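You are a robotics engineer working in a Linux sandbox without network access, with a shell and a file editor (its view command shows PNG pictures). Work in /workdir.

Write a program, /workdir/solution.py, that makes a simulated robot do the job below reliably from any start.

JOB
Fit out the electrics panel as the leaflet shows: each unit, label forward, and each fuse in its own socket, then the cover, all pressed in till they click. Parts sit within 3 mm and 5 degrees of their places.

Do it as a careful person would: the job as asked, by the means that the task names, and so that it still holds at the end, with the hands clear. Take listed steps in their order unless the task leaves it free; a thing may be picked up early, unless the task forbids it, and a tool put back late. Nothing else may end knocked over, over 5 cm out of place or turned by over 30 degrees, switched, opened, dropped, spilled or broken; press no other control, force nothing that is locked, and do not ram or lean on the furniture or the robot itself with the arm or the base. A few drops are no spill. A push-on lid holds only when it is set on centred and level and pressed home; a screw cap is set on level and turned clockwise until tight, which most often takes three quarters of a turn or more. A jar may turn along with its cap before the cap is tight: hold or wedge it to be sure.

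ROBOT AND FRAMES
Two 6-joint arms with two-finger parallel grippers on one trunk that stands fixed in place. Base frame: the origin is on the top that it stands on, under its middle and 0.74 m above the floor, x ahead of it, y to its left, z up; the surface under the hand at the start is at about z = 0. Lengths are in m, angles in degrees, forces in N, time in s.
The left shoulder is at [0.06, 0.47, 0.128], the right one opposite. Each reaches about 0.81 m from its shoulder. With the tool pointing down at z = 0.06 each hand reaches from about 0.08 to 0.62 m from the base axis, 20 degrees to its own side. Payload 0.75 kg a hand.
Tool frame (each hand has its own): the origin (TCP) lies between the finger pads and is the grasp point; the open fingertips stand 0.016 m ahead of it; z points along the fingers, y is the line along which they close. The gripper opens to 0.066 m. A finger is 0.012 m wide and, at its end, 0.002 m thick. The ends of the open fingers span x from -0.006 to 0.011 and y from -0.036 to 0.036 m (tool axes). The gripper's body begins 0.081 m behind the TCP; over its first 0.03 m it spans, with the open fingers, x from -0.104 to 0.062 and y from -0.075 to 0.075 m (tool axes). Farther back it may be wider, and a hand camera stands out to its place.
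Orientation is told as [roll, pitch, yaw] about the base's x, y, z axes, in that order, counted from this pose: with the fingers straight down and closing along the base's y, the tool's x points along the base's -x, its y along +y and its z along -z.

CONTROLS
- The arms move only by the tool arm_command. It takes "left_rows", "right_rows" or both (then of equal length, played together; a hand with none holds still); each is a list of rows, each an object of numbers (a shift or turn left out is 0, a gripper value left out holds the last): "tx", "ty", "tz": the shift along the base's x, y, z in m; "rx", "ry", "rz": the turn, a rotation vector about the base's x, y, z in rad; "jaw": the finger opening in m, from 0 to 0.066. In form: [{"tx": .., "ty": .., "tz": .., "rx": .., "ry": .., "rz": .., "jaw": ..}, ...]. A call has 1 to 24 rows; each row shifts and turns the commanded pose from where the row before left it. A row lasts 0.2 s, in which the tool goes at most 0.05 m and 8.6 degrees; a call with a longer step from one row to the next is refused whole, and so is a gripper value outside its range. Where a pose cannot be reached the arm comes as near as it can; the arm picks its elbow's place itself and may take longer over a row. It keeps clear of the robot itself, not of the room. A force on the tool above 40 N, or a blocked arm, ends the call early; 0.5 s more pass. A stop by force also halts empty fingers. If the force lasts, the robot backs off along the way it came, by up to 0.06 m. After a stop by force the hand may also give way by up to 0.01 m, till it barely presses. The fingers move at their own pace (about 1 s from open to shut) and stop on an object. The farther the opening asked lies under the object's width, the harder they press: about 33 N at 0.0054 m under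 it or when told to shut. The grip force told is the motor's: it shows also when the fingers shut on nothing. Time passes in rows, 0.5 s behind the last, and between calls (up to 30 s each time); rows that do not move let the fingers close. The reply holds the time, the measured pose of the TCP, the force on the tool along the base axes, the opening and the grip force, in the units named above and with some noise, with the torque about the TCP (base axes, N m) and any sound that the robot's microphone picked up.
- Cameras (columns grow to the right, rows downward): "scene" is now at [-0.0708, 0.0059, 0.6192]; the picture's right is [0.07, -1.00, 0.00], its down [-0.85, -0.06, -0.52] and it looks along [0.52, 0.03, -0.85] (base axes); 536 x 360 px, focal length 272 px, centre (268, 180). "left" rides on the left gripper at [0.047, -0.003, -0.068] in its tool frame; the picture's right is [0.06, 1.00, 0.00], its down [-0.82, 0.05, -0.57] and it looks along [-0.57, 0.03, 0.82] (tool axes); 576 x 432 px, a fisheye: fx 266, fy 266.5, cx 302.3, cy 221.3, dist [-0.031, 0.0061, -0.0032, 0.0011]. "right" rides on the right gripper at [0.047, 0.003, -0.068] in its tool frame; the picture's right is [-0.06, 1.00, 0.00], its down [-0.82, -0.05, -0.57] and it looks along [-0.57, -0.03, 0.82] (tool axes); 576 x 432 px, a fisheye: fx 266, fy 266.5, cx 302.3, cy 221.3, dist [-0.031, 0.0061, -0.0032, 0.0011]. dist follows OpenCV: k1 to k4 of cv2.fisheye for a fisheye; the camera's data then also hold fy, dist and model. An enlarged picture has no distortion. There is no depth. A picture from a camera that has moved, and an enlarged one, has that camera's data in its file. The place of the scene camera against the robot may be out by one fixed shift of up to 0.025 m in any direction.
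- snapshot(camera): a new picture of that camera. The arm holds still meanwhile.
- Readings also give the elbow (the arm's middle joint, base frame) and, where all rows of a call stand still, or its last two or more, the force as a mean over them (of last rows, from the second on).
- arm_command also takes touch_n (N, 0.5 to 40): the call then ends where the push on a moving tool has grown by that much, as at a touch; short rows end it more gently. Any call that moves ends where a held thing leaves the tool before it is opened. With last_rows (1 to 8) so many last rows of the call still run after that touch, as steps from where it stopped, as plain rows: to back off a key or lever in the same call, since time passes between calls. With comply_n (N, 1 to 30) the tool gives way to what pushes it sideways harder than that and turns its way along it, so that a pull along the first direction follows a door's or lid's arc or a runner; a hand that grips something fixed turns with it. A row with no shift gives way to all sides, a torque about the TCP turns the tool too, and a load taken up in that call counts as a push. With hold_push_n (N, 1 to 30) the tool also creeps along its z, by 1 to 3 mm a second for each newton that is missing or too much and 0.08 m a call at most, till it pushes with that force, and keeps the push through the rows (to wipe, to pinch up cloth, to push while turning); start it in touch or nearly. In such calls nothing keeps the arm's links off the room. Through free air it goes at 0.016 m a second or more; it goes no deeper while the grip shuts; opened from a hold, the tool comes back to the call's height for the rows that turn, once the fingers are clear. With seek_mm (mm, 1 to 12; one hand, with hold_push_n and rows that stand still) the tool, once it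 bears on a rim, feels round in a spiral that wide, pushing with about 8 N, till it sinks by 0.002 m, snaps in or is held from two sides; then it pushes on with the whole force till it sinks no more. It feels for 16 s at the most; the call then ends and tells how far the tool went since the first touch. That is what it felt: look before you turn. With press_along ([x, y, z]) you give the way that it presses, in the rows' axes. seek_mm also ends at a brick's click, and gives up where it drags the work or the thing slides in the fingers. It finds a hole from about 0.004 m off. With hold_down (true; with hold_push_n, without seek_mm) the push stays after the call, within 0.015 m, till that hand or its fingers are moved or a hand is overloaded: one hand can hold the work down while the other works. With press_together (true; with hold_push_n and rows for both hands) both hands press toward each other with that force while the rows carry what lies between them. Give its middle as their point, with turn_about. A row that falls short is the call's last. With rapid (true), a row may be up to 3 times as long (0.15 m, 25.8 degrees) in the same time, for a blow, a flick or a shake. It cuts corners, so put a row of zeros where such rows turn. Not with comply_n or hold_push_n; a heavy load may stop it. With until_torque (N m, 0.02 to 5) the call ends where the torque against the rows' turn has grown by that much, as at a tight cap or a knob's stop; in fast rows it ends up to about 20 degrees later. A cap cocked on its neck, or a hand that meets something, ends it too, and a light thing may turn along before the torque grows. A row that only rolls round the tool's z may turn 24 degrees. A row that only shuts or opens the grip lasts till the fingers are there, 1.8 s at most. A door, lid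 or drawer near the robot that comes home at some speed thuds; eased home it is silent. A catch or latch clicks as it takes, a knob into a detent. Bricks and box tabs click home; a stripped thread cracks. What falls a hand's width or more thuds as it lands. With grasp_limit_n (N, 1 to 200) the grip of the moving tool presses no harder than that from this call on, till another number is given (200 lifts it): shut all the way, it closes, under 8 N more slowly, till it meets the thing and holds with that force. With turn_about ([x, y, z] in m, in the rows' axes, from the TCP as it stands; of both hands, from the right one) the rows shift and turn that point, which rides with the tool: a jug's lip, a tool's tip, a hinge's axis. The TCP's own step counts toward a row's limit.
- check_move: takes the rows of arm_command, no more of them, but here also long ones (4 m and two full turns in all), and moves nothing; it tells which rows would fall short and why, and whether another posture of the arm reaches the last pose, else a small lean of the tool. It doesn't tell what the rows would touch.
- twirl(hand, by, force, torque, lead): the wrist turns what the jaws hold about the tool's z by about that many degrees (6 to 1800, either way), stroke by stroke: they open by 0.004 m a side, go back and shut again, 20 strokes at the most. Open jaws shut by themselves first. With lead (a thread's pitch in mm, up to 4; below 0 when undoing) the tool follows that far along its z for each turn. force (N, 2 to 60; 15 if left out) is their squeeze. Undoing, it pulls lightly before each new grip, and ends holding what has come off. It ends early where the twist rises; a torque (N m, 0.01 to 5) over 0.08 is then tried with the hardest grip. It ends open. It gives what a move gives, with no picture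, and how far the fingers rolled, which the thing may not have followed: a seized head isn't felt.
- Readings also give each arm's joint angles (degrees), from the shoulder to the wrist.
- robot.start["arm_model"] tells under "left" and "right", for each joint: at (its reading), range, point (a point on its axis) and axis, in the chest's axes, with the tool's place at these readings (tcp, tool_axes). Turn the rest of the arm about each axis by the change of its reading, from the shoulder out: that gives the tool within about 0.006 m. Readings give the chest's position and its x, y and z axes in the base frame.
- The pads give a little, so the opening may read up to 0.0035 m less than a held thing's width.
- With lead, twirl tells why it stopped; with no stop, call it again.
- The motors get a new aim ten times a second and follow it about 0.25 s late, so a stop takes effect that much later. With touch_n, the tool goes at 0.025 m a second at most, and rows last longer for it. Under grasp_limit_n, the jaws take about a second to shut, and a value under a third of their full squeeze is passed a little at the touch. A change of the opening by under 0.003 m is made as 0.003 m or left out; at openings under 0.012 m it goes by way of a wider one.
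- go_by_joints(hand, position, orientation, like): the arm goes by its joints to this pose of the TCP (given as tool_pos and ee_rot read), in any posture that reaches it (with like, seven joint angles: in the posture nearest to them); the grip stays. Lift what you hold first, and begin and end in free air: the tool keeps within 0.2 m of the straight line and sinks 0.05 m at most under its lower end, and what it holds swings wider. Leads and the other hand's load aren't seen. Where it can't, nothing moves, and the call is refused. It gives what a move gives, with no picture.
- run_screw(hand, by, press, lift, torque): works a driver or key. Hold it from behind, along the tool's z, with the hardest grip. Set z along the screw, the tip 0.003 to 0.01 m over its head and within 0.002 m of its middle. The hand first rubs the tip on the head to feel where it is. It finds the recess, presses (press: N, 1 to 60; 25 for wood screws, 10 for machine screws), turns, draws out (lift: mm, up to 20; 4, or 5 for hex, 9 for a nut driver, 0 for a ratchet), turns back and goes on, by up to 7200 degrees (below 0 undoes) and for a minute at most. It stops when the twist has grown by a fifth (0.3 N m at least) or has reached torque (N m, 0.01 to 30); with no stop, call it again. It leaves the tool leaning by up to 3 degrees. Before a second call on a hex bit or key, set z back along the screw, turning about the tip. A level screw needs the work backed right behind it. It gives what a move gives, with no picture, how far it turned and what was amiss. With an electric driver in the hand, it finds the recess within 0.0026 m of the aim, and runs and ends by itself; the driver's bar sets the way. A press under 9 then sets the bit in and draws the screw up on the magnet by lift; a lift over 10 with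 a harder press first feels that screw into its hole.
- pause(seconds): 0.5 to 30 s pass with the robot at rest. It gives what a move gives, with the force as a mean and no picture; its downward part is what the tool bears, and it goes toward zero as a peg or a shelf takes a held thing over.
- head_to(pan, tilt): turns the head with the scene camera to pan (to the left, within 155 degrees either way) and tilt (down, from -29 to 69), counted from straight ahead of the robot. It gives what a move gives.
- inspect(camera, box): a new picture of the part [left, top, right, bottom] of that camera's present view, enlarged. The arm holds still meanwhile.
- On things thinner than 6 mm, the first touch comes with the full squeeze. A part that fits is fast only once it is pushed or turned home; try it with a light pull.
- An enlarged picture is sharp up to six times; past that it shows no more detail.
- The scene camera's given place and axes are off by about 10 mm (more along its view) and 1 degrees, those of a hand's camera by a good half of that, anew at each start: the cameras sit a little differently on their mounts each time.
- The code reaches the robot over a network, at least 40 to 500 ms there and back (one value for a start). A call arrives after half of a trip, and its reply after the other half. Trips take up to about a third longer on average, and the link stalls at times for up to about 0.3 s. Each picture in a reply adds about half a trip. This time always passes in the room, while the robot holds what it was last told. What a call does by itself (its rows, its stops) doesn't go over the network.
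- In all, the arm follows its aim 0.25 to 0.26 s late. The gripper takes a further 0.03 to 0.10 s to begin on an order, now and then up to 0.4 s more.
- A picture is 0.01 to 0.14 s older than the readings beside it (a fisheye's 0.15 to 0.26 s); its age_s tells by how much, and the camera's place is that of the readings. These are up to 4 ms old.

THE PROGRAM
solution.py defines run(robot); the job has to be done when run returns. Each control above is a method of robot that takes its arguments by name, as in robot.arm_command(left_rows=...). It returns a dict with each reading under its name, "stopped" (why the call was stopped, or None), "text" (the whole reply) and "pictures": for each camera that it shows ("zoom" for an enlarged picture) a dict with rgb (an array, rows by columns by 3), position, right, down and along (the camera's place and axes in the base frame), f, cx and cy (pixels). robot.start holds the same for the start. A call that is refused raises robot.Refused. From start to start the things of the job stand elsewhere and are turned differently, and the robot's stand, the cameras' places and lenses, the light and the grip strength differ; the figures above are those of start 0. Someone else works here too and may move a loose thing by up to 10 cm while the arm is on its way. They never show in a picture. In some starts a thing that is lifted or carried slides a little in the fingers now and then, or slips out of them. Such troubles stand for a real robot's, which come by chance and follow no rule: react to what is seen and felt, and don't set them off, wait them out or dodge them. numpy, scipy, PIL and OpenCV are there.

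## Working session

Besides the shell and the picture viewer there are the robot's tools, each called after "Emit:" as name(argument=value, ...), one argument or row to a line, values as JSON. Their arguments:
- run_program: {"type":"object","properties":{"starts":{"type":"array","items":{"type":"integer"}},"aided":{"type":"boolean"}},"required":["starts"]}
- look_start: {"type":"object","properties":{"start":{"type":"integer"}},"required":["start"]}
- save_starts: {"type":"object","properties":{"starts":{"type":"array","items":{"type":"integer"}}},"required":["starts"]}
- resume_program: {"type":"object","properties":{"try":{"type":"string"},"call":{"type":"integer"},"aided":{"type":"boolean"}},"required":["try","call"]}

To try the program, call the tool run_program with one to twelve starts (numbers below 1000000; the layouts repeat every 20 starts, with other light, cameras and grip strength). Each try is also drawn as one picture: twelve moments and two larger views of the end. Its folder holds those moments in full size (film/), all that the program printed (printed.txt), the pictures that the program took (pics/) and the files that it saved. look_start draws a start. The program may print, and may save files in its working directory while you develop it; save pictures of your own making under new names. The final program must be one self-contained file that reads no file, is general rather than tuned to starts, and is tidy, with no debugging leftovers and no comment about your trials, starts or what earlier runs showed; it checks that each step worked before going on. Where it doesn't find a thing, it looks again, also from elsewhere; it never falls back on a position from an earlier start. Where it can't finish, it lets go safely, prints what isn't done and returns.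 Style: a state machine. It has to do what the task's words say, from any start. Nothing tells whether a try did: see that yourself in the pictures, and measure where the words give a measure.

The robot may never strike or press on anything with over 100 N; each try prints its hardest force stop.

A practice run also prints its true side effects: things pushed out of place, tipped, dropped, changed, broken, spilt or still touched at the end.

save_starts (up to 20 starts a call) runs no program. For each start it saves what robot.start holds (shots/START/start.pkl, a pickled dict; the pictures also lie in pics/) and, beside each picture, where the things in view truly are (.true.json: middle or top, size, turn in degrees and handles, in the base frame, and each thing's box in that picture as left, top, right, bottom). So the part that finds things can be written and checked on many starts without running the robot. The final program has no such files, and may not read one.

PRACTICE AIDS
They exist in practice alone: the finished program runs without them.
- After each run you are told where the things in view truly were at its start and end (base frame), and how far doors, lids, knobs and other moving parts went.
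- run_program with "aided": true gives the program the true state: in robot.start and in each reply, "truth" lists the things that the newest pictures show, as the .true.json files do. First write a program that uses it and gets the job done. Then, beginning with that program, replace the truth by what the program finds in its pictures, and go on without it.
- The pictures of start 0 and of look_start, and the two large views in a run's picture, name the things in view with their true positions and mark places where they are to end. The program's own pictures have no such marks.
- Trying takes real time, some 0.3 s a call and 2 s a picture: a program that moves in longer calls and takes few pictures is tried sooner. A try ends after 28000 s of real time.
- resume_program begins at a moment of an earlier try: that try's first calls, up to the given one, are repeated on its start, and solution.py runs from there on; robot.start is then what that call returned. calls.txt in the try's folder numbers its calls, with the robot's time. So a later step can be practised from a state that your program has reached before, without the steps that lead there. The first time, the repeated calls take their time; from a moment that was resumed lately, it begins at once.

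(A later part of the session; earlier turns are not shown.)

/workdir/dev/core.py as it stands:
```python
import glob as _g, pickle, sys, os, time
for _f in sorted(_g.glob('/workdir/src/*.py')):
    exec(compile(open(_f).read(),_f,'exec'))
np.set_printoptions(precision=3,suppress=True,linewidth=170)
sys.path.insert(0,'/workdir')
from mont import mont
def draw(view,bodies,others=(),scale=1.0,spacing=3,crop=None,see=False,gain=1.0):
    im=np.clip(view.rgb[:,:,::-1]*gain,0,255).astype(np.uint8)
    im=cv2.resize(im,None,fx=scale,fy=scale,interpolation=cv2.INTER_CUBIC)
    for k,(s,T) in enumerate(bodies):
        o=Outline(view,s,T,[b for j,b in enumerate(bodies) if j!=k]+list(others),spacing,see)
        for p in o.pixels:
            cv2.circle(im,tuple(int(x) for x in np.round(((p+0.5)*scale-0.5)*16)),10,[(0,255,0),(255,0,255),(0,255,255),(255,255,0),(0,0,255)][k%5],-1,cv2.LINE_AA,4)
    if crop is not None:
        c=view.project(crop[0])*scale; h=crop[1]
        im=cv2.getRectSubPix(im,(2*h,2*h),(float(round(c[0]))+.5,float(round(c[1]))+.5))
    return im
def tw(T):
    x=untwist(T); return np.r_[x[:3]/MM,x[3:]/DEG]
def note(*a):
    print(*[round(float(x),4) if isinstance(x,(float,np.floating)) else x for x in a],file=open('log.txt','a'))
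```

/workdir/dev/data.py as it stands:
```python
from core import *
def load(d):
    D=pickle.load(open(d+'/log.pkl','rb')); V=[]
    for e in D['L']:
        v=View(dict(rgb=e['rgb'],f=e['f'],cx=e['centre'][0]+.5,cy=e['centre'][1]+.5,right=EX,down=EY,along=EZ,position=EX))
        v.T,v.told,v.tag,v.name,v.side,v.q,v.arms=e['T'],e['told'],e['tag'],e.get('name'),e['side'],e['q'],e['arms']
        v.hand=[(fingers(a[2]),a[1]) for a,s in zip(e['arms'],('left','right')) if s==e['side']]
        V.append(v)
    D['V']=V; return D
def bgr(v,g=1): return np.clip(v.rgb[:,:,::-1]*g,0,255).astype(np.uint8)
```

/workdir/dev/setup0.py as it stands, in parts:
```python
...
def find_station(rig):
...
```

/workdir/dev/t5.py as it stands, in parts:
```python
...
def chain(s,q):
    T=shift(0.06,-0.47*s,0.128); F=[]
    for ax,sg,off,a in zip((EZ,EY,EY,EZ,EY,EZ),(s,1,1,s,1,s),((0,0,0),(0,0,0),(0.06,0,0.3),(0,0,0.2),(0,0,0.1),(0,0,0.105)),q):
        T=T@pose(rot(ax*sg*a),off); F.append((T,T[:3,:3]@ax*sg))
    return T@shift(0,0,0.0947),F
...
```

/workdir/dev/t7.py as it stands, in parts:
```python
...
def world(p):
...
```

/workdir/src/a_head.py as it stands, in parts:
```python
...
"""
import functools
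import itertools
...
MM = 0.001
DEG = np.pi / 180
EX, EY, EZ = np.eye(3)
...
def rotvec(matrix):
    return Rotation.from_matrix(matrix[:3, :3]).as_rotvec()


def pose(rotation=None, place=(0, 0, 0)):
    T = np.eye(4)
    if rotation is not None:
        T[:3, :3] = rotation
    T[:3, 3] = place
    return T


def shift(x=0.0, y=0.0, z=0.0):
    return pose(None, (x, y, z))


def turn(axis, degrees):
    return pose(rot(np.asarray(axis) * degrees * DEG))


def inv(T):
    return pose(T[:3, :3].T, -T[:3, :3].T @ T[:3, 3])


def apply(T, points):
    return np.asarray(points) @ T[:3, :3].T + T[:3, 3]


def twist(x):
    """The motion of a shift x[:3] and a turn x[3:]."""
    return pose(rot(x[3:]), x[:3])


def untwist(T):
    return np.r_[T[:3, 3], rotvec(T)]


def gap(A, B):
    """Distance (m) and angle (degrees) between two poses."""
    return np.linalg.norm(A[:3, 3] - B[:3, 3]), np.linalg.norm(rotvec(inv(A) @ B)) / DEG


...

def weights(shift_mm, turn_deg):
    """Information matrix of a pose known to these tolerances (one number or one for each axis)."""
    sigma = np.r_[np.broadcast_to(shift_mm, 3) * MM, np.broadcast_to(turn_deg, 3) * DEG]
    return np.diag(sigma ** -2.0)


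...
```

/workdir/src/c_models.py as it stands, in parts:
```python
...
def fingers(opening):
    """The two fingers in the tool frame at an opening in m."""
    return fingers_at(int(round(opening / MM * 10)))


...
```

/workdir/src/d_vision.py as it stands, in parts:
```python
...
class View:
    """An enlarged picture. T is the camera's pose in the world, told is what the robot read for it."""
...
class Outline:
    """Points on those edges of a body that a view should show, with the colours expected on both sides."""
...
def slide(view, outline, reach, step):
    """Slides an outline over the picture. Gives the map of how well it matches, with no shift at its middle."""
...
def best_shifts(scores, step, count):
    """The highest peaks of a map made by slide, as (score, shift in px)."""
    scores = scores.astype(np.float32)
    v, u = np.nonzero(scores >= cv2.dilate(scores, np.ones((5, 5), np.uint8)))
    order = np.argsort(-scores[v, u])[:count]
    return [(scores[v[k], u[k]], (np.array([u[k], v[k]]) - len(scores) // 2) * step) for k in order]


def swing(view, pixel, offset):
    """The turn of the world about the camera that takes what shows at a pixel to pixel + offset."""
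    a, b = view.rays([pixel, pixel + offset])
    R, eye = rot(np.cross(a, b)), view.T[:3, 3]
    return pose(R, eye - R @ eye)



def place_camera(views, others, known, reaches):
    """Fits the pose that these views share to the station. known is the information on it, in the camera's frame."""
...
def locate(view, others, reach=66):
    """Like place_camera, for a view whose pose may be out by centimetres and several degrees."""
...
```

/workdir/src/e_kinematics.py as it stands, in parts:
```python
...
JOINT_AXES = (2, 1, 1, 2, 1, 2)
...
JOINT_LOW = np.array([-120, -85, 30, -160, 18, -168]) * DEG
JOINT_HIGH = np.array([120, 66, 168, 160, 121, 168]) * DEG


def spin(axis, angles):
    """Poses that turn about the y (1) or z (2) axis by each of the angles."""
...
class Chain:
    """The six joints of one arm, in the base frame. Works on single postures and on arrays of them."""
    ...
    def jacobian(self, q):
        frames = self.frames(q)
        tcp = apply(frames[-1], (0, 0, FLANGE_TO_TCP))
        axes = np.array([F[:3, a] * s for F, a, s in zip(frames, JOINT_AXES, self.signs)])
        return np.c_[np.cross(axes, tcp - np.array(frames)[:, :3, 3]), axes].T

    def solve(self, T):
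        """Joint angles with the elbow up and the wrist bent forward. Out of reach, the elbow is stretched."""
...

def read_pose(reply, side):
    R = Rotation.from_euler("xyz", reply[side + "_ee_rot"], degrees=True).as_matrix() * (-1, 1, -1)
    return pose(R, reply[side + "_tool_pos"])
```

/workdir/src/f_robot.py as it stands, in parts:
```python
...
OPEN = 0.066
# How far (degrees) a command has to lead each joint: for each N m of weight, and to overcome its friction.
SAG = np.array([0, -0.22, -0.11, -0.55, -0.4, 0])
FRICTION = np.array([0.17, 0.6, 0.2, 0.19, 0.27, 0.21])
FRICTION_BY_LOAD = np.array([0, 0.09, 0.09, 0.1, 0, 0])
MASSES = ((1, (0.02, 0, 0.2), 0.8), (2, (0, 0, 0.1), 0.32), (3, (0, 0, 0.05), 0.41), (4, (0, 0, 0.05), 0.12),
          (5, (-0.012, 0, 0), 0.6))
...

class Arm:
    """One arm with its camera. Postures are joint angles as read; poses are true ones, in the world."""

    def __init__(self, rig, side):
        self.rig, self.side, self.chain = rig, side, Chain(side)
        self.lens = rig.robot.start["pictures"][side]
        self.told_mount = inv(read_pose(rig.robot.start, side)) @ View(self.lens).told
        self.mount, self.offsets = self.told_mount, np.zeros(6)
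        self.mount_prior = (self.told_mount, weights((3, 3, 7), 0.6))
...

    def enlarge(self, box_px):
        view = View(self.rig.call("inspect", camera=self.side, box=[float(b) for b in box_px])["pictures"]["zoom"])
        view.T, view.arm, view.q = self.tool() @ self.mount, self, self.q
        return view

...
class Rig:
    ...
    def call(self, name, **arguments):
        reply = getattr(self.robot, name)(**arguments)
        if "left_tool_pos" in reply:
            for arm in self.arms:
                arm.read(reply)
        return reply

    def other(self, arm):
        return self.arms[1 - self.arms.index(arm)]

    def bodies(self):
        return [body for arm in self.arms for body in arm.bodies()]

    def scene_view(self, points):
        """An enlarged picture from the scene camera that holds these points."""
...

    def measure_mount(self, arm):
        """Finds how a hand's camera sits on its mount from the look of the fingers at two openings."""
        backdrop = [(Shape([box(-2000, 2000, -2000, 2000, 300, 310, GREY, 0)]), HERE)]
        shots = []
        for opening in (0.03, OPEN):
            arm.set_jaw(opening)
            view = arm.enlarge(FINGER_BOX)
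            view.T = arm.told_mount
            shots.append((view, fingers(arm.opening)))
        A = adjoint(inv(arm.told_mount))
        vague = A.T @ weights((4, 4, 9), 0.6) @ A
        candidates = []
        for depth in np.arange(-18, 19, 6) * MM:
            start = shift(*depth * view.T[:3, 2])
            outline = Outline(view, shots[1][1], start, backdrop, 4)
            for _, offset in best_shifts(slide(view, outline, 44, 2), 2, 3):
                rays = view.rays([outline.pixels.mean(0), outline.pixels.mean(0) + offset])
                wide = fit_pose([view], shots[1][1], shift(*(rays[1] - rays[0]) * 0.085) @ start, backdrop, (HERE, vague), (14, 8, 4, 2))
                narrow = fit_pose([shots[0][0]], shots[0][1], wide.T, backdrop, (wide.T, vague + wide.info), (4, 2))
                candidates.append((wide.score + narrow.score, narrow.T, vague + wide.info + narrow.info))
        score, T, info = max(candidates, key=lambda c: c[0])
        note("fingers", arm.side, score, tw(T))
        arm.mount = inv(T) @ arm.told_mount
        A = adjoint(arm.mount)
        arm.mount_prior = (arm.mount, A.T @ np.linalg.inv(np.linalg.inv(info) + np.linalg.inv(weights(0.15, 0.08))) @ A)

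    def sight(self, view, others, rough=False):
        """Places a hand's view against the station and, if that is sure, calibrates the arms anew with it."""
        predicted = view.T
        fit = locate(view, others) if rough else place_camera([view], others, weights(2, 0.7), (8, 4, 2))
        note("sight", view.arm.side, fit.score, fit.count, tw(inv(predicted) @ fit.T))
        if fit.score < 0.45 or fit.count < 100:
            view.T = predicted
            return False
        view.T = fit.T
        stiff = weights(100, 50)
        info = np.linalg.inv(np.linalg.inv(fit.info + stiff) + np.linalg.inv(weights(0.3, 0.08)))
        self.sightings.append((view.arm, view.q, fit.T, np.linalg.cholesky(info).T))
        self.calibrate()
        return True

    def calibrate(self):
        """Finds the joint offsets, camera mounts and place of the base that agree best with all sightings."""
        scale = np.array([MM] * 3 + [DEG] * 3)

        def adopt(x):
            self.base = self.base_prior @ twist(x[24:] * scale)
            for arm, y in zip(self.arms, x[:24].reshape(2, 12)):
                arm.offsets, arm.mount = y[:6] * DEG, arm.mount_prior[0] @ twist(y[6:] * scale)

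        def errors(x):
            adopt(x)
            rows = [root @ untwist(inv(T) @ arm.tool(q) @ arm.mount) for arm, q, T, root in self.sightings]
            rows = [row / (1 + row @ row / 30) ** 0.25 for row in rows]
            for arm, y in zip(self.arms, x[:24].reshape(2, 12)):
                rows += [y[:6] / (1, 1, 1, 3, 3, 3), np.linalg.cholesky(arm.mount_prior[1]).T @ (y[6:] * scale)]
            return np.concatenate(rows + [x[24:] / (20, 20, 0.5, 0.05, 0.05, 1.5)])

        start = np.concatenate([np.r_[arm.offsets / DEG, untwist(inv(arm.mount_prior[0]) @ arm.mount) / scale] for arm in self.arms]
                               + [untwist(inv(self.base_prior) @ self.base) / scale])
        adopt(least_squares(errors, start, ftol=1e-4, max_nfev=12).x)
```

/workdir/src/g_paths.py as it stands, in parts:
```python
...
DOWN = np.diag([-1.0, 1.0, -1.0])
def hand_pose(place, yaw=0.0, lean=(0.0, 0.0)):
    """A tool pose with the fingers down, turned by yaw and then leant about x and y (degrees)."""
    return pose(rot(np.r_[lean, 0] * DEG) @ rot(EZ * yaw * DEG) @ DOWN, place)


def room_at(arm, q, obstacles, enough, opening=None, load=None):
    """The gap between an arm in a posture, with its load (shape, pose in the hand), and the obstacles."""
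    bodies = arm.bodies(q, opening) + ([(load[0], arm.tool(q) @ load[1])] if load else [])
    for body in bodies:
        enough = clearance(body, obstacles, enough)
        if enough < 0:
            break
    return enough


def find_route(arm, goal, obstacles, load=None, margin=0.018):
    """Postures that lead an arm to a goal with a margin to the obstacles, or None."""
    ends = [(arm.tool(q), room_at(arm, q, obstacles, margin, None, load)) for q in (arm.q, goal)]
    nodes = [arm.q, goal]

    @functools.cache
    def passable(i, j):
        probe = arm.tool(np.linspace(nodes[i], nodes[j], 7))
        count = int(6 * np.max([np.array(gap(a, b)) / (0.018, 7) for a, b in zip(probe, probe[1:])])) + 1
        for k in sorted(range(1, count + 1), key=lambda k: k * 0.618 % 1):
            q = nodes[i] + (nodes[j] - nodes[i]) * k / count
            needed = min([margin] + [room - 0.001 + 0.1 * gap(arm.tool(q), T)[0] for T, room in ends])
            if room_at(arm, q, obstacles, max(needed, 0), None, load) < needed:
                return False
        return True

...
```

View /workdir/start0/pics/000_scene.png

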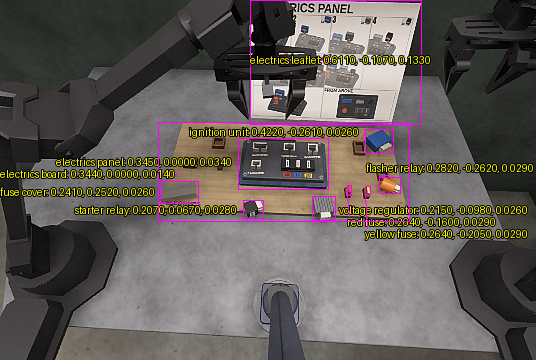

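```bash
cd /workdir; cat mont.py; ls runs/013_start100 runs/013_start100/pics | head -40; ls runs/002_start0/pics | head -30; ls tmp | head -50; cat dev/t14.py dev/t10.py
```

```text
import sys,cv2,numpy as np
def mont(files,out,cols=3,w=None):
    ims=[cv2.imread(f) if isinstance(f,str) else f for f in files]
    H=max(i.shape[0] for i in ims); W=max(i.shape[1] for i in ims)
    if w: H=int(H*w/W); W=w
    o=[]
    for f,i in zip(files,ims):
        s=min(H/i.shape[0],W/i.shape[1]); 
        i=cv2.resize(i,None,fx=s,fy=s,interpolation=cv2.INTER_AREA if s<1 else cv2.INTER_CUBIC)
        c=np.zeros((H,W,3),np.uint8); c[:i.shape[0],:i.shape[1]]=i[:H,:W]
        if isinstance(f,str): cv2.putText(c,f.split('/')[-1],(3,14),0,0.5,(0,255,255),1)
        o.append(c)
    while len(o)%cols: o.append(np.zeros((H,W,3),np.uint8))
    cv2.imwrite(out,np.vstack([np.hstack(o[k:k+cols]) for k in range(0,len(o),cols)]))
if __name__=='__main__':
    mont(sys.argv[4:],sys.argv[1],int(sys.argv[2]),int(sys.argv[3]) or None)
runs/013_start100:
calls.txt
film
film.png
log.pkl
log.txt
pics
printed.txt
solution.py

runs/013_start100/pics:
000_left.json
000_left.png
000_right.json
000_right.png
000_scene.json
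000_scene.png
005_zoom.json
005_zoom.png
006_zoom.json
006_zoom.png
007_scene.json
007_scene.png
008_zoom.json
008_zoom.png
009_zoom.json
009_zoom.png
010_zoom.json
010_zoom.png
011_zoom.json
011_zoom.png
012_zoom.json
012_zoom.png
013_zoom.json
013_zoom.png
014_zoom.json
014_zoom.png
015_zoom.json
015_zoom.png
016_zoom.json
000_left.json
000_left.png
000_right.json
000_right.png
000_scene.json
000_scene.png
003_scene.json
003_scene.png
004_zoom.json
004_zoom.png
005_zoom.json
005_zoom.png
006_zoom.json
006_zoom.png
007_zoom.json
007_zoom.png
008_zoom.json
008_zoom.png
009_zoom.json
009_zoom.png
010_zoom.json
010_zoom.png
011_zoom.json
011_zoom.png
013_zoom.json
013_zoom.png
014_zoom.json
014_zoom.png
P2.pkl
a.png
b.png
b_flash.png
b_ignition.png
b_start.png
b_volt.png
h0.png
h1.png
h2.png
h3.png
h4.png
h5.png
h_blue_fuse.png
h_flasher_relay.png
h_fuse_cover.png
h_ignition_unit.png
h_red_fuse.png
h_starter_relay.png
h_voltage_regulator.png
m.png
m2.png
o.txt
o1
o2
panel.pkl
pose_cover_hzoom.pkl
pose_cover_szoom.pkl
pose_flash_hzoom.pkl
pose_flash_szoom.pkl
pose_ignition_hzoom.pkl
pose_ignition_szoom.pkl
pose_start_hzoom.pkl
pose_start_szoom.pkl
pose_volt_hzoom.pkl
pose_volt_szoom.pkl
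s_cover.png
s_flash.png
s_ignition.png
s_start.png
s_volt.png
sc0.png
sc18.png
sc9.png
z_flash.png
z_ignition.png
z_start.png
z_volt.png
from data import *
import glob,re
from multiprocessing import Pool
runs=[r for r in sorted(glob.glob('/workdir/runs/01[23]_*')) if os.path.exists(r+'/log.pkl')]
def one(r):
    D=load(r); l=[x for x in open(r+'/log.txt') if x.startswith('leaflet')][0]; x=np.array(list(map(float,l.split('[')[1].split(']')[0].split())))
    known=FIXTURES+[(LEAFLET,twist(x*np.r_[[MM]*3,[DEG]*3]))]+[(s,D['base']) for s in TRUNK]
    views=[v for v in D['V'] if v.tag=='tile']; full=[v for v in D['V'] if v.tag=='all'][0]; balance(full,known[2:])
    for v in views: v.cast=full.cast
    out=[]; t=time.time()
    for part in PARTS:
        p=apply(D['W'],D['truth'][part.name]['centre']); H=hints(part,views,known); e=views[0].T[:3,3]; p2=e+(p-e)*(e[2]-.02)/(e[2]-p[2])
        d=[np.linalg.norm(h-p2)/part.radius for h in H]; k=[i for i,x in enumerate(d) if x<0.55]
        out.append('%d(%.2f)'%(k[0],d[k[0]]) if k else 'none(%.2f)'%min(d))
        z=[v for v in D['V'] if v.tag=='szoom' and v.name==part.name][0]; z.cast=full.cast
        F=search_part(part,z,H[k[0]] if k else p,known); f=F[0]; err=np.linalg.norm(apply(f.T,part.middle)-p)/MM; tl=angle(f.T[:3,2],EZ); tt=D['truth'][part.name]['tilt']
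        if part.clear: tl=min(tl,180-tl)
        W=[search_part(part,max(views,key=lambda v:-np.abs(v.project(h)/v.size-.5).max()),h,known)[0].merit for h,x in zip(H[:3],d) if x>2][:1]
        out[-1]+=' %.2f/%.2f'%(f.merit,max(W,default=0))+(' BAD %.0f %.0f/%d'%(err,tl,tt) if err>5 or abs(tl-tt)>8 else '')+' |'
        known=known+[(part.shape,f.T)]
    print(r[-3:],*out,'%.1f'%(time.time()-t),flush=True)
    im=bgr(full); 
    for k,h in enumerate(H[:5]): cv2.putText(im,str(k),tuple(full.project(h).astype(int)),0,.5,(0,0,255))
    pix=np.mgrid[:360,:536][::-1].reshape(2,-1).T; w=trace(known,full.T[:3,3],full.rays(pix))[1].reshape(360,536); im[(w!=np.roll(w,1,0))|(w!=np.roll(w,1,1))]=(0,255,0)
    return im
cv2.setNumThreads(1)
with Pool(2) as P: mont(P.map(one,runs)[:9],'/workdir/tmp/a.png',3)
from data import *
import glob,sys
from multiprocessing import Pool
runs=[r for r in sorted(glob.glob('/workdir/runs/01[023]_*')) if os.path.exists(r+'/log.pkl')]
which=sys.argv[1]; tag=sys.argv[2]
part=[p for p in PARTS if which in p.name][0]
def one(r):
    D=load(r); out=[]; rng=np.random.default_rng(1)
    for v in D['V']:
        if v.tag==tag and v.name==part.name:
            tr=D['truth'][v.name]; p=apply(D['W'],tr['centre'])
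            balance(v,FIXTURES[2:]+v.hand)
            t=time.time(); fits=search_part(part,v,p+np.r_[rng.normal(0,0.006,2),0],FIXTURES+v.hand); t=time.time()-t
            f=fits[0]; e=(apply(f.T,part.middle)-p)/MM; tilt=angle(f.T[:3,2],EZ)
            sec=[g.merit for g in fits if not alike(part,g.T,f.T,0.006,15)]
            bad=np.linalg.norm(e)>5 or abs(tilt-tr['tilt'])>7
            print(r[-3:],'BAD' if bad else '   ',e.round(1),'tilt %.0f/%.0f'%(tilt,tr['tilt']),'score %.2f merit %.2f second %.2f t %.1f'%(f.score,f.merit,max(sec,default=0),t),v.cast)
            pt=facing(v,p,part.radius/100)
            im=draw(pt,[(part.shape,f.T)],FIXTURES+v.hand,see=part.clear,gain=1.3,spacing=6); cv2.putText(im,r[-3:]+(' BAD' if bad else ''),(3,14),0,.5,(0,255,255))
            out.append((r,f.T,im,bad))
    return out
cv2.setNumThreads(1)
with Pool(2) as P: R=sum(P.map(one,runs),[])
print('bad',sum(x[3] for x in R),len(R))
mont([x[2] for x in R],'/workdir/tmp/a.png',7)
pickle.dump([(x[0],x[1],x[3]) for x in R],open(f'/workdir/tmp/pose_{which}_{tag}.pkl','wb'))
```

```bash
cd /workdir; export OMP_NUM_THREADS=1; cat > tmp/m1.py <<'E'
import sys; sys.path.insert(0,'/workdir/dev')
from data import *
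D=load('runs/013_start100')
ims=[bgr(v) for v in D['V'] if v.tag in('hzoom','block')]
ims=[cv2.resize(i,(384,384)) for i in ims]
while len(ims)%4: ims.append(ims[0]*0)
cv2.imwrite('tmp/a.png',np.vstack([np.hstack(ims[i:i+4]) for i in range(0,len(ims),4)]))
E
python tmp/m1.py
```

```text
(no output)
```

View /workdir/tmp/a.png

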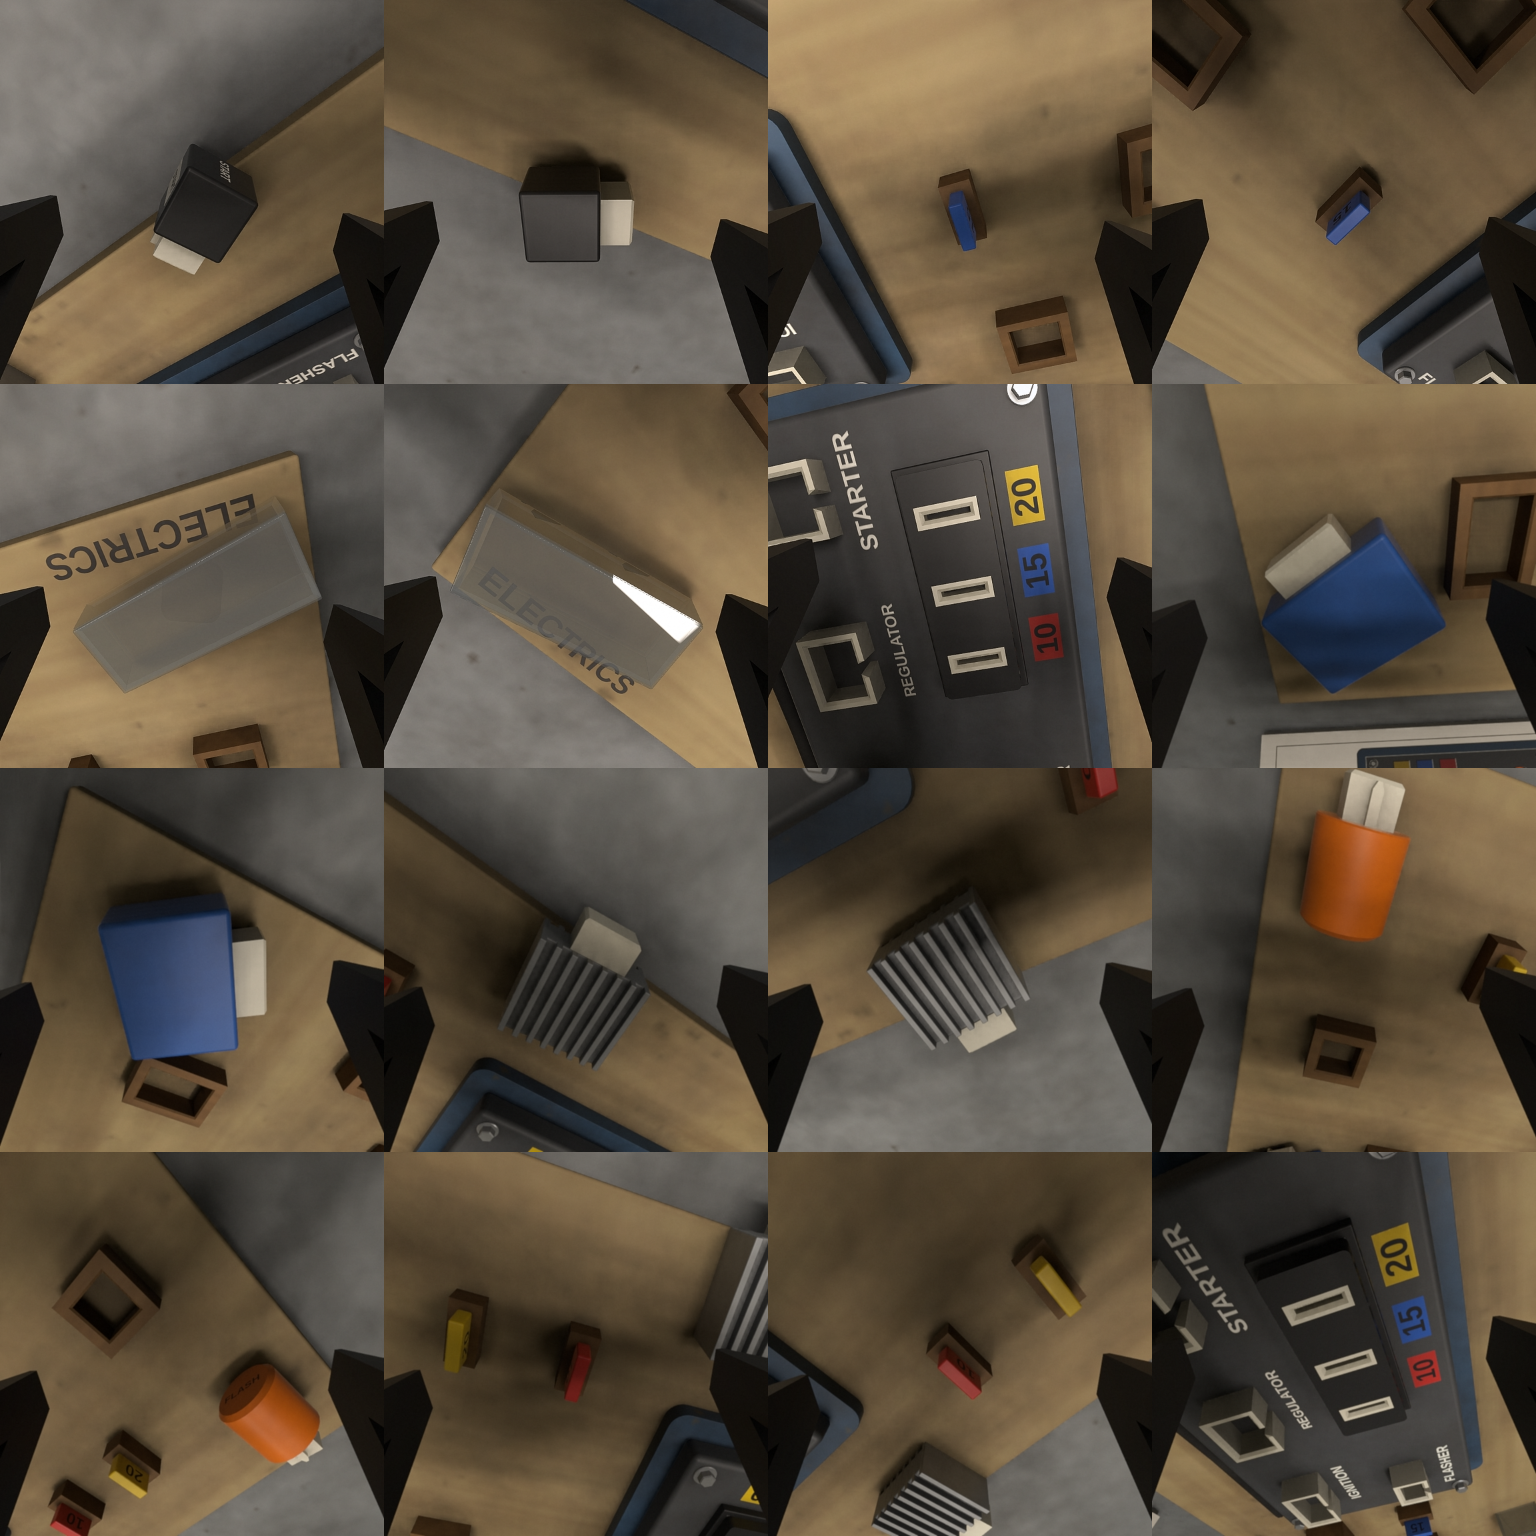

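```bash
cd /workdir; python - <<'E'
import pickle,glob,numpy as np,json
for r in sorted(glob.glob('runs/01[23]_*')):
    try: D=pickle.load(open(r+'/log.pkl','rb'))
    except Exception as e: continue
    t=D['truth']; W=D['W']
    def f(n):
        if n not in t: return '-'
        c=np.array(t[n]['centre'])+W[:3,3]
        return '%4d %4d %2d y%4d t%3d'%(*(c*1000),t[n]['yaw'],t[n].get('tilt',0))
    print(r[-3:],int(-W[0,3]*1000),'|'.join(f(n) for n in('ignition unit','voltage regulator','starter relay','flasher relay','fuse cover','electrics leaflet')),[t[n+' fuse']['yaw'] for n in('red','blue','yellow')])
print(t['fuse cover'],t['red fuse'])
E
cat runs/013_start100/calls.txt | sed -n 1,6p | cut -c1-200; cat runs/013_start100/log.txt | head -30 | cut -c1-200
```

```text
101 244   24 -164 26 y  40 t 90|  26  228 26 y  -6 t 90|  80  268 28 y  20 t 90|-109 -121 29 y -76 t 90|-111  -28 26 y  92 t  0| 269  -59 133 y -91 t  0 [-90.0, -90.0, -90.0]
102 294 -122 -153 26 y -92 t 90|  61  313 21 y   1 t 62|  38  226 28 y  97 t 90|  81 -289 29 y  14 t 90|-145  148 25 y 170 t 17| 269    0 133 y -90 t  0 [-90.0, -90.0, -90.0]
103 294   10 -298 26 y-119 t 90| 129  124 26 y-180 t 90| 124   45 28 y-125 t 90| 156 -124 15 y   1 t 90|  81  292 26 y -86 t  0| 269    0 133 y -90 t  0 [-90.0, -90.0, -90.0]
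105 294 -141 -186 26 y 128 t 90| -37  226 40 y-170 t  3|  47  256 28 y 160 t 90| 118 -209 29 y -38 t 90|-154  -49 22 y-106 t 21| 279  -51 133 y -91 t  0 [-90.0, -90.0, -90.0]
106 344  109 -201 26 y 178 t 90|  73  313 21 y -73 t 84| 111  238 28 y  54 t 90| 102 -279 29 y  78 t 90| -95  278 26 y 135 t  0| 276   64 133 y -92 t  0 [-90.0, -90.0, -90.0]
107 294  141   -5 26 y -88 t 90|-150  -13 22 y 156 t 81|  82  224 28 y  64 t 90| 121 -135 29 y-171 t 90| 101  275 26 y-180 t  0| 269    0 133 y -90 t  0 [-90.0, -90.0, -90.0]
108 294  -82 -278 26 y 102 t 90| 107  138 26 y 158 t 90|-126    5 28 y  42 t 90| 150  -56 24 y  25 t133| -79  176 26 y -46 t  0|- [-90.0, -90.0, -90.0]
109 294   22 -273 26 y  54 t 90| -29  318 20 y -83 t 88| 165   26 14 y -22 t 90| -17 -198 29 y 163 t 90| 117  214 26 y -67 t  0| 284   -6 133 y -89 t  0 [-90.0, -90.0, -90.0]
110 294 -156  -26 22 y -62 t104| 120  257 26 y  94 t 90|   0  287 28 y  89 t 90| 100 -116 29 y -85 t 90|-149  189 24 y  51 t 18| 277  -16 133 y -87 t  0 [-90.0, -90.0, -90.0]
111 294  116   93 26 y 100 t 90| -11  308 23 y-179 t119| 176  213 14 y  -8 t 90|   9 -227 29 y  47 t 90|-182   74 17 y  76 t 90| 271  -19 133 y -90 t  0 [-90.0, -90.0, -90.0]
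112 294  -97 -294 26 y -46 t 90| 125  -51 26 y-138 t 90| 127   86 28 y -56 t 90|  90 -173 29 y-106 t 90|-104  250 26 y-126 t  0| 283   26 133 y -90 t  0 [-90.0, -90.0, -90.0]
100 344   77 -261 26 y 123 t 90|-129  -98 26 y  97 t 90|-137   67 28 y-159 t 90| -62 -262 29 y 155 t 90|-103  252 26 y -76 t  0| 266 -107 133 y -90 t  0 [-90.0, -90.0, -90.0]
113 294  122  -25 26 y 124 t 90|  56  310 23 y-171 t113|-176  -10 14 y 173 t 90| 102 -286 29 y  75 t 90| -26  316 23 y  59 t 14| 276   10 133 y -88 t  0 [-90.0, -90.0, -90.0]
114 294  -15 -192 26 y-179 t 90|  36  317 20 y -83 t 87| 124  123 28 y   8 t 90|-172  -91 15 y-178 t 90| -22  315 23 y -73 t 14| 286  -28 133 y -90 t  0 [-90.0, -90.0, -90.0]
115 294 -157  -39 21 y -13 t 94|-114   89 26 y-129 t 90| 105  224 28 y-148 t 90| 154 -142 15 y  -2 t 90|-149  214 24 y 129 t 18| 275   24 133 y -89 t  0 [-90.0, -90.0, -90.0]
116 344  111   77 26 y 123 t 90|-120  -16 26 y  38 t 90|  13  317 20 y  81 t 60|-165 -114 22 y-162 t180| 102  278 26 y -25 t  0| 271  -77 133 y -88 t  0 [-90.0, -90.0, -90.0]
117 294 -151  -92 23 y-119 t105|-119   22 26 y-176 t 90| 168  210 20 y   5 t180|  99 -265 29 y  34 t 90| -83  247 26 y  66 t  0| 281   18 133 y -91 t  0 [-90.0, -90.0, -90.0]
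118 294 -125 -290 26 y  13 t 90|-126   40 26 y 153 t 90|  -3  282 28 y  10 t 90|-198 -153 15 y-175 t 90|-125  161 26 y -86 t  0| 262 -110 133 y -89 t  0 [-90.0, -90.0, -90.0]
119 344  118 -144 26 y 166 t 90|-127   55 26 y 131 t 90| 115  -27 28 y 173 t 90|-118 -100 29 y -50 t 90|-132  172 26 y -99 t  0| 280   -8 133 y -89 t  0 [-90.0, -90.0, -90.0]
{'name': 'fuse cover', 'centre': [0.212, 0.172, 0.026], 'size': [0.085, 0.033, 0.024], 'yaw': -99.0, 'tilt': 0, 'foot_top_z': [0.014, 0.038]} {'name': 'red fuse', 'centre': [0.264, -0.16, 0.029], 'size': [0.005, 0.019, 0.02], 'yaw': -90.0, 'tilt': 0, 'foot_top_z': [0.02, 0.039]}
1 4.4 s arm_command
2 7.1 s arm_command
3 8.4 s head_to
4 8.5 s inspect
5 9.4 s inspect
6 9.8 s snapshot
station 0.6444 0.7592 [351.96  -12.279   0.      0.      0.     -0.501]
leaflet 0.6566 [ 174.647 -107.917    0.076   -0.038   -0.579    0.162] [ 0.526 -0.122  0.   ]
view 12.1861 [-0.025  0.028  0.18 ] 0.05
go left 1 True 0.091 [ 0.428  1.696 -0.702  0.2    0.101  0.299]
fingers left 0.03 0.7498 [ 1.556 -2.013  4.634 -0.425  0.023  0.037]
fingers left 0.066 0.9016 [ 1.583 -2.005  4.508 -0.429 -0.016  0.064]
sight left 0.7039 952.0 [-17.124   4.086   2.968  -0.368   0.455  -2.795]
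t 0.6927 [-0.165  0.016 -0.102  0.246 -1.175  2.292] [348.366   0.547   0.001  -0.     -0.     -0.627]
view 43.314 [-0.003  0.052  0.128] 0.0489
go left 1 True 0.0348 [-0.563 -0.734 -1.032 -0.119 -0.112  0.057]
sight left 0.741 1012.0 [ 0.403 -0.44  -0.572 -0.231 -0.136 -0.174]
t 0.6018 [-0.116 -0.072  0.048  0.395 -1.247  2.501] [347.405  -0.009  -0.073  -0.005   0.003  -0.479]
view 35.216 [-0.029  0.024  0.128] 0.0492
go left 1 True 0.0526 [-0.513 -0.568 -0.715  0.536  0.438  0.069]
sight left 0.6485 1136.0 [-0.082 -0.043 -0.176 -0.059  0.129  0.008]
t 0.734 [-0.107 -0.082  0.066  0.419 -1.227  2.539] [347.259   0.023  -0.115  -0.008   0.003  -0.453]
view 35.0755 [0.023 0.056 0.147] 0.05
go left 1 True 0.0373 [-0.393  2.006  1.133 -0.025  0.162  0.064]
sight left 0.6909 983.0 [-0.288  0.38   0.139  0.077  0.083 -0.084]
t 0.6102 [-0.077 -0.128  0.153  0.419 -1.269  2.661] [346.904   0.095  -0.188  -0.014   0.007  -0.371]
view 42.3604 [-0.018  0.225  0.16 ] 0.05
go left 1 True 0.0374 [-0.861 -0.431  1.057 -0.286 -0.063 -0.003]
sight left 0.6297 794.0 [ 0.714 -0.324 -0.927 -0.103  0.093  0.11 ]
t 0.638 [-0.007  0.003 -0.037  0.407 -1.257  2.876] [346.896  -0.952  -0.349  -0.027   0.016  -0.219]
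go left 1 True 0.0413 [ 1.246  0.909  1.652 -0.094 -0.206 -0.099]
view 21.393 [-0.027 -0.029  0.179] 0.05
go right 1 True 0.1583 [-0.083  3.431  0.564 -0.327 -0.416  0.08 ]
fingers right 0.03 0.6814 [ 4.316 -0.945 -6.529  0.499  0.315 -0.438]
fingers right 0.066 0.8382 [ 4.279 -0.979 -6.427  0.473  0.328 -0.525]
sight right 0.6489 972.0 [-0.527  0.835  3.791 -1.487  0.016 -2.242]
```

```bash
cd /workdir; python - <<'E'
import re
p='src/f_robot.py'; s=open(p).read()
a=s.index('class Arm:'); b=s.index('    def enlarge(self')
new='''class Trouble(Exception):
    """A step did not go as it should."""


class Arm:
    """One arm with its camera. Postures are joint angles as read; poses are true ones, in the world."""

    def __init__(self, rig, side):
        self.rig, self.side, self.chain = rig, side, Chain(side)
        self.lens = rig.robot.start["pictures"][side]
        self.told_mount = inv(read_pose(rig.robot.start, side)) @ View(self.lens).told
        self.mount, self.offsets = self.told_mount, np.zeros(6)
        self.mount_prior = (self.told_mount, weights((3, 3, 7), 0.6))
        self.read(rig.robot.start)
        self.aim, self.aim_known, self.heading = self.chain.tool(self.q), False, np.zeros(6)
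        self.part, self.held = None, None
        self.rest = self.chain.solve(hand_pose((0.2, -0.42 * self.chain.sign, 0.24), 20 * self.chain.sign))

    def read(self, reply):
        self.q = self.chain.solve(read_pose(reply, self.side))
        self.opening = reply[self.side + "_gripper_width"]
        self.force = np.array(reply[self.side + "_contact_force"])

    def tool(self, q=None):
        return self.rig.base @ self.chain.tool((self.q if q is None else q) + self.offsets)

    def posture(self, T):
        return self.chain.solve(inv(self.rig.base) @ T) - self.offsets

    def bodies(self, q=None, opening=None):
        """The fingers, the palm and the links."""
        q = self.q if q is None else q
        frames, T = self.chain.frames(q + self.offsets), self.tool(q)
        return ([(fingers(self.opening if opening is None else opening), T), (PALM, T)]
                + [(shape, self.rig.base @ frames[k]) for k, shape in LINKS.items()])

    def cargo(self, q=None):
        return [(self.part.shape, self.tool(q) @ self.held)] if self.part else []

    def leads(self, q):
        """How far the motors' aims must lead a posture to bear the arm's weight, and to overcome friction."""
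        frames, load = self.chain.frames(q), np.zeros(6)
        for link, centre, mass in MASSES:
            for j in range(link + 1):
                lever = apply(frames[link], centre) - frames[j][:3, 3]
                load[j] += 9.81 * mass * self.chain.signs[j] * (frames[j][:2, JOINT_AXES[j]] @ (-lever[1], lever[0]))
        return -DEG * GIVE * load, DEG * (FRICTION + FRICTION_BY_LOAD * np.abs(load))

    def command_for(self, q, heading):
        """The pose to command so that the soft joints, moving in these directions, come to this posture."""
        weight, friction = self.leads(q)
        return self.chain.tool(q + weight + heading * friction)

    def send(self, aims, jaw=None, **options):
        """Commands these poses one after the other."""
        rows = []
        for aim in aims:
            step = np.r_[aim[:3, 3] - self.aim[:3, 3], rotvec(aim[:3, :3] @ self.aim[:3, :3].T)]
            count = int(max(np.linalg.norm(step[:3]) / 0.048, np.linalg.norm(step[3:]) / 0.145)) + 1
            rows += [dict(zip(("tx", "ty", "tz", "rx", "ry", "rz"), (step / count).tolist())) for _ in range(count)]
            self.aim = aim
        if jaw is not None:
            rows[0]["jaw"] = float(np.clip(jaw, 0, OPEN))
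        for k in range(0, len(rows), 24):
            stopped = self.rig.call("arm_command", **{self.side + "_rows": rows[k:k + 24]}, **options)["stopped"]
            if stopped:
                self.aim, self.aim_known, self.heading = self.command_for(self.q, 0), False, np.zeros(6)
                raise Trouble(f"the {self.side} arm was stopped: {stopped}")

    def follow(self, postures, pace=1.0, jaw=None, free=True):
        """Goes through postures, straight in joint space, and leaves the motors slack at the last."""
        aims, start = [], self.q
        for goal in postures:
            probe = self.chain.tool(np.linspace(start, goal, 7))
            speed = np.max([gap(a, b) for a, b in zip(probe, probe[1:])], 0) * 6 / (0.036, 7.5)
            heading = np.clip((goal - start) / (0.08 * DEG), -1, 1)
            aims += [self.command_for(q, heading) for q in np.linspace(start, goal, int(speed.max() / pace) + 2)[1:]]
            start = goal
        self.send(aims + [aims[-1]] * 3 + [self.command_for(start, 0)], jaw)
        self.heading = np.zeros(6)
        if free:
            miss = (self.q - start) * (0.4 if self.aim_known else 1.0)
            self.aim, self.aim_known = self.command_for(start + miss, 0), True

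    def line(self, T, stride=0.03):
        """Postures on the straight way to a pose."""
        start = self.tool()
        distance, turned = gap(start, T)
        way = untwist(inv(start) @ T)
        return [self.posture(start @ twist(way * k)) for k in np.linspace(0, 1, int(max(distance / stride, turned / 10)) + 2)[1:]]

    def nudge(self, change, rows=2):
        """Moves the motors' aims by a small change of posture, and takes up the slack of joints that turn round."""
        heading = np.where(np.abs(change) > 0.04 * DEG, np.sign(change), self.heading)
        start = self.chain.solve(self.aim) + 0.8 * (heading - self.heading) * self.leads(self.q)[1]
        self.heading = heading
        self.send([self.chain.tool(start + change * min(k / max(rows - 1, 1), 1)) for k in range(1, rows + 1)])

    def glide(self, T, point=(0, 0, 0), within=0.001, stride=0.012):
        """Goes straight to a pose in short steps, till a point of the tool is near enough to its place."""
        way = self.line(T, stride)
        for k, q in enumerate(way + [way[-1]] * 6):
            if k >= len(way):
                miss = np.linalg.norm(apply(self.tool(), point) - apply(T, point))
                note("   glide", k - len(way), miss / MM, (self.q - q) / DEG)
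                if miss < within and gap(self.tool(), T)[1] < 1:
                    return
            if gap(self.tool(), self.tool(q))[0] > stride * (k < len(way)) + 0.005:
                raise Trouble(f"something is in the way of the {self.side} hand")
            self.nudge(q - self.q, 3 if k < len(way) else 2)

    def yielding(self, force, point):
        """The lead of the motors' aims that makes a point of the tool push with a force."""
        T, force = self.chain.tool(self.q), force @ self.rig.base[:3, :3]
        return DEG * GIVE * (np.r_[force, np.cross(T[:3, :3] @ point, force)] @ self.chain.jacobian(self.q))

    def relax(self):
        """Takes all push off the motors."""
        self.send([self.command_for(self.q, 0)] * 2)
        self.heading = np.zeros(6)

    def set_jaw(self, opening):
        """Opens or shuts the fingers and waits till they are there."""
        self.send([self.aim] * 3, opening)
        for _ in range(4):
            before = self.opening
            if abs(before - opening) < 0.001:
                break
            self.send([self.aim])
            if abs(self.opening - before) < 0.0003:
                break

'''
s=s[:a]+new+s[b:]
s=s.replace('SAG = np.array([0, -0.22, -0.11, -0.55, -0.4, 0])','GIVE = np.array([0.3, 0.22, 0.11, 0.55, 0.4, 0.6])')
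s=s.replace('# How far (degrees) a command has to lead each joint: for each N m of weight, and to overcome its friction.','# How far (degrees) a command has to lead each joint: for each N m of load, and to overcome its friction.')
s=s.replace('''        if "left_tool_pos" in reply:
''','''        note_reply(name, arguments, reply)
        if "left_tool_pos" in reply:
            self.heard += reply["text"]
''')
s=s.replace('''        return [body for arm in self.arms for body in arm.bodies()]
''','''        return [body for arm in self.arms for body in arm.bodies()]
''')
a=s.index('    def sight(self'); b=s.index('    def calibrate(self')
s=s[:a]+'''    def sight(self, view, others):
        """Places a hand's view against the station and, if that is sure, calibrates the arms anew with it."""
        fit = locate(view, others)
        note("sight", view.arm.side, fit.score, fit.count, tw(inv(view.T) @ fit.T))
        if fit.score < 0.45 or fit.count < 100:
            return False
        info = np.linalg.inv(np.linalg.inv(fit.info + weights(100, 50)) + np.linalg.inv(weights(0.3, 0.08)))
        self.sightings.append((view.arm, view.q, fit.T, np.linalg.cholesky(info).T))
        self.calibrate()
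        return True

'''+s[b:]
s=s.replace('''    def measure_mount(self''','''    def find_station(self, tilt):
        """Places the scene camera, and with it the base, against the station. True if that is sure."""
        self.call("head_to", pan=0, tilt=tilt)
        height, width = self.robot.start["pictures"]["scene"]["rgb"].shape[:2]
        view = self.scene = View(self.call("inspect", camera="scene", box=[0, 0, width, height])["pictures"]["zoom"])
        candidates, fits = [], []
        for x, yaw in itertools.product((0.22, 0.28, 0.34, 0.4), range(-15, 16, 3)):
            view.T = inv(shift(x) @ turn(EZ, yaw)) @ view.told
            outline = Outline(view, STATION, HERE, (), 3)
            candidates += [(score, inv(swing(view, outline.pixels.mean(0), offset)) @ view.T)
                           for score, offset in best_shifts(slide(view, outline, 40, 2), 2, 1)]
        for _, view.T in sorted(candidates, key=lambda c: -c[0])[:6]:
            fits.append(place_camera([view], (), weights(30, 5), (8, 5, 3, 2)))
        self.scene_pose = max(fits, key=lambda fit: fit.score).T
        fit = place_camera([self.scene_view(area(-0.15, 0.15, -0.31, 0.31))], (), weights(20, 3), (8, 4, 2))
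        self.scene_pose = view.T = fit.T
        B = fit.T @ inv(view.told)
        middle = on_table(view.told[:3, 3], inv(B)[:3, 3])
        self.base = self.base_prior = spin(2, np.arctan2(B[1, 0] - B[0, 1], B[0, 0] + B[1, 1])) @ shift(*-middle)
        note("station", fit.score, tw(inv(self.base)))
        return fit.score > 0.55

    def measure_mount(self''')
open(p,'w').write(s)

p='src/g_paths.py'; s=open(p).read()
a=s.index('DOWN = '); b=s.index('def room_at')
hp=s[a:b]; s=s[:a]+s[b:]
s=s.replace('''def room_at(arm, q, obstacles, enough, opening=None, load=None):
    """The gap between an arm in a posture, with its load (shape, pose in the hand), and the obstacles."""
    bodies = arm.bodies(q, opening) + ([(load[0], arm.tool(q) @ load[1])] if load else [])
    for body in bodies:
''','''def room_for(bodies, obstacles, enough):
    """The gap between some bodies and the obstacles, but no more than enough."""
    for body in bodies:
''')
s=s.replace('def find_route(arm, goal, obstacles, load=None, margin=0.018):','def find_route(arm, goal, obstacles, margin):')
s=s.replace('''    ends = [(arm.tool(q), room_at(arm, q, obstacles, margin, None, load)) for q in (arm.q, goal)]
''','''    def room_at(q, enough):
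        return room_for(arm.bodies(q) + arm.cargo(q), obstacles, enough)

    ends = [(arm.tool(q), room_at(q, margin)) for q in (arm.q, goal)]
''')
s=s.replace('room_at(arm, q, obstacles, max(needed, 0), None, load)','room_at(q, max(needed, 0))').replace('room_at(arm, q, obstacles, margin, None, load)','room_at(q, margin)')
open(p,'w').write(s)
p='src/e_kinematics.py'; s=open(p).read()
s=s.replace('def read_pose(reply, side):',hp.split('\n\n\n',1)[1]+'def read_pose(reply, side):').replace('np.array([120, 66, 168, 160, 121, 168]) * DEG\n','np.array([120, 66, 168, 160, 121, 168]) * DEG\nDOWN = np.diag([-1.0, 1.0, -1.0])\n').replace('.as_matrix() * (-1, 1, -1)','.as_matrix() @ DOWN')
open(p,'w').write(s)

p='src/a_head.py'; s=open(p).read()
s=s.replace('''def weights(''','''def area(x0, x1, y0, y1):
    return [(x, y, z) for x in (x0, x1) for y in (y0, y1) for z in (0, 0.03)]


def on_table(eye, point):
    """Where the line of sight through a point meets the table."""
    return eye + (point - eye) * eye[2] / (eye[2] - point[2])


def weights(''').replace('import functools','import enum\nimport functools')
open(p,'w').write(s)
p='src/c_parts.py'; s=open(p).read()
s=re.sub(r'    walls = \[slab\(x, 0, 1.*\n','',s)
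open(p,'w').write(s)
E
sed -n 1,30p src/g_paths.py; python - <<'E'
import pickle
s=pickle.load(open('/workdir/shots/0/start.pkl','rb')); print(s.keys()); print(s.get('text','')[:1500])
E
```

```text
# ---------------------------------------------------------------- moving through the room

def room_for(bodies, obstacles, enough):
    """The gap between some bodies and the obstacles, but no more than enough."""
    for body in bodies:
        enough = clearance(body, obstacles, enough)
        if enough < 0:
            break
    return enough


def find_route(arm, goal, obstacles, margin):
    """Postures that lead an arm to a goal with a margin to the obstacles, or None."""
    def room_at(q, enough):
        return room_for(arm.bodies(q) + arm.cargo(q), obstacles, enough)

    ends = [(arm.tool(q), room_at(q, margin)) for q in (arm.q, goal)]
    nodes = [arm.q, goal]

    @functools.cache
    def passable(i, j):
        probe = arm.tool(np.linspace(nodes[i], nodes[j], 7))
        count = int(6 * np.max([np.array(gap(a, b)) / (0.018, 7) for a, b in zip(probe, probe[1:])])) + 1
        for k in sorted(range(1, count + 1), key=lambda k: k * 0.618 % 1):
            q = nodes[i] + (nodes[j] - nodes[i]) * k / count
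            needed = min([margin] + [room - 0.001 + 0.1 * gap(arm.tool(q), T)[0] for T, room in ends])
            if room_at(q, max(needed, 0)) < needed:
                return False
dict_keys(['stopped', 'text', 'time_s', 'left_tool_pos', 'left_ee_rot', 'left_contact_force', 'left_ft_torque', 'left_gripper_width', 'left_grasp_force', 'left_joint angles', 'left_elbow', 'right_tool_pos', 'right_ee_rot', 'right_contact_force', 'right_ft_torque', 'right_gripper_width', 'right_grasp_force', 'right_joint angles', 'right_elbow', 'chest position', 'chest axes', 'head pan, tilt', 'pictures', 'arm_model'])
time_s: 0.0
left_tool_pos: [0.2877, 0.0416, 0.2652]
left_ee_rot: [0.7, 0.3, 0.1]
left_contact_force: [0.3, 0.6, -0.7]
left_ft_torque: [-0.04, 0.03, 0.0]
left_gripper_width: 0.066
left_grasp_force: 0.1
left_joint angles: [62.0, 32.4, 0.0, 34.9, 0.0, 113.5, 62.0]
left_elbow: [0.1591, 0.2838, 0.349]
right_tool_pos: [0.3253, -0.3043, 0.2988]
right_ee_rot: [-0.3, 0.4, 0.1]
right_contact_force: [0.1, 0.4, -0.2]
right_ft_torque: [0.01, 0.04, -0.03]
right_gripper_width: 0.066
right_grasp_force: 0.1
right_joint angles: [32.0, -7.1, 0.0, 84.6, 0.0, 103.2, 31.8]
right_elbow: [0.0789, -0.458, 0.4332]
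chest position: [-0.0002, 0.0, 0.128]
chest axes: [[1.0, 0.0004, 0.0], [-0.0004, 1.0, 0.0], [0.0, 0.0, 1.0]]
head pan, tilt: [3.8, 58.5]
```

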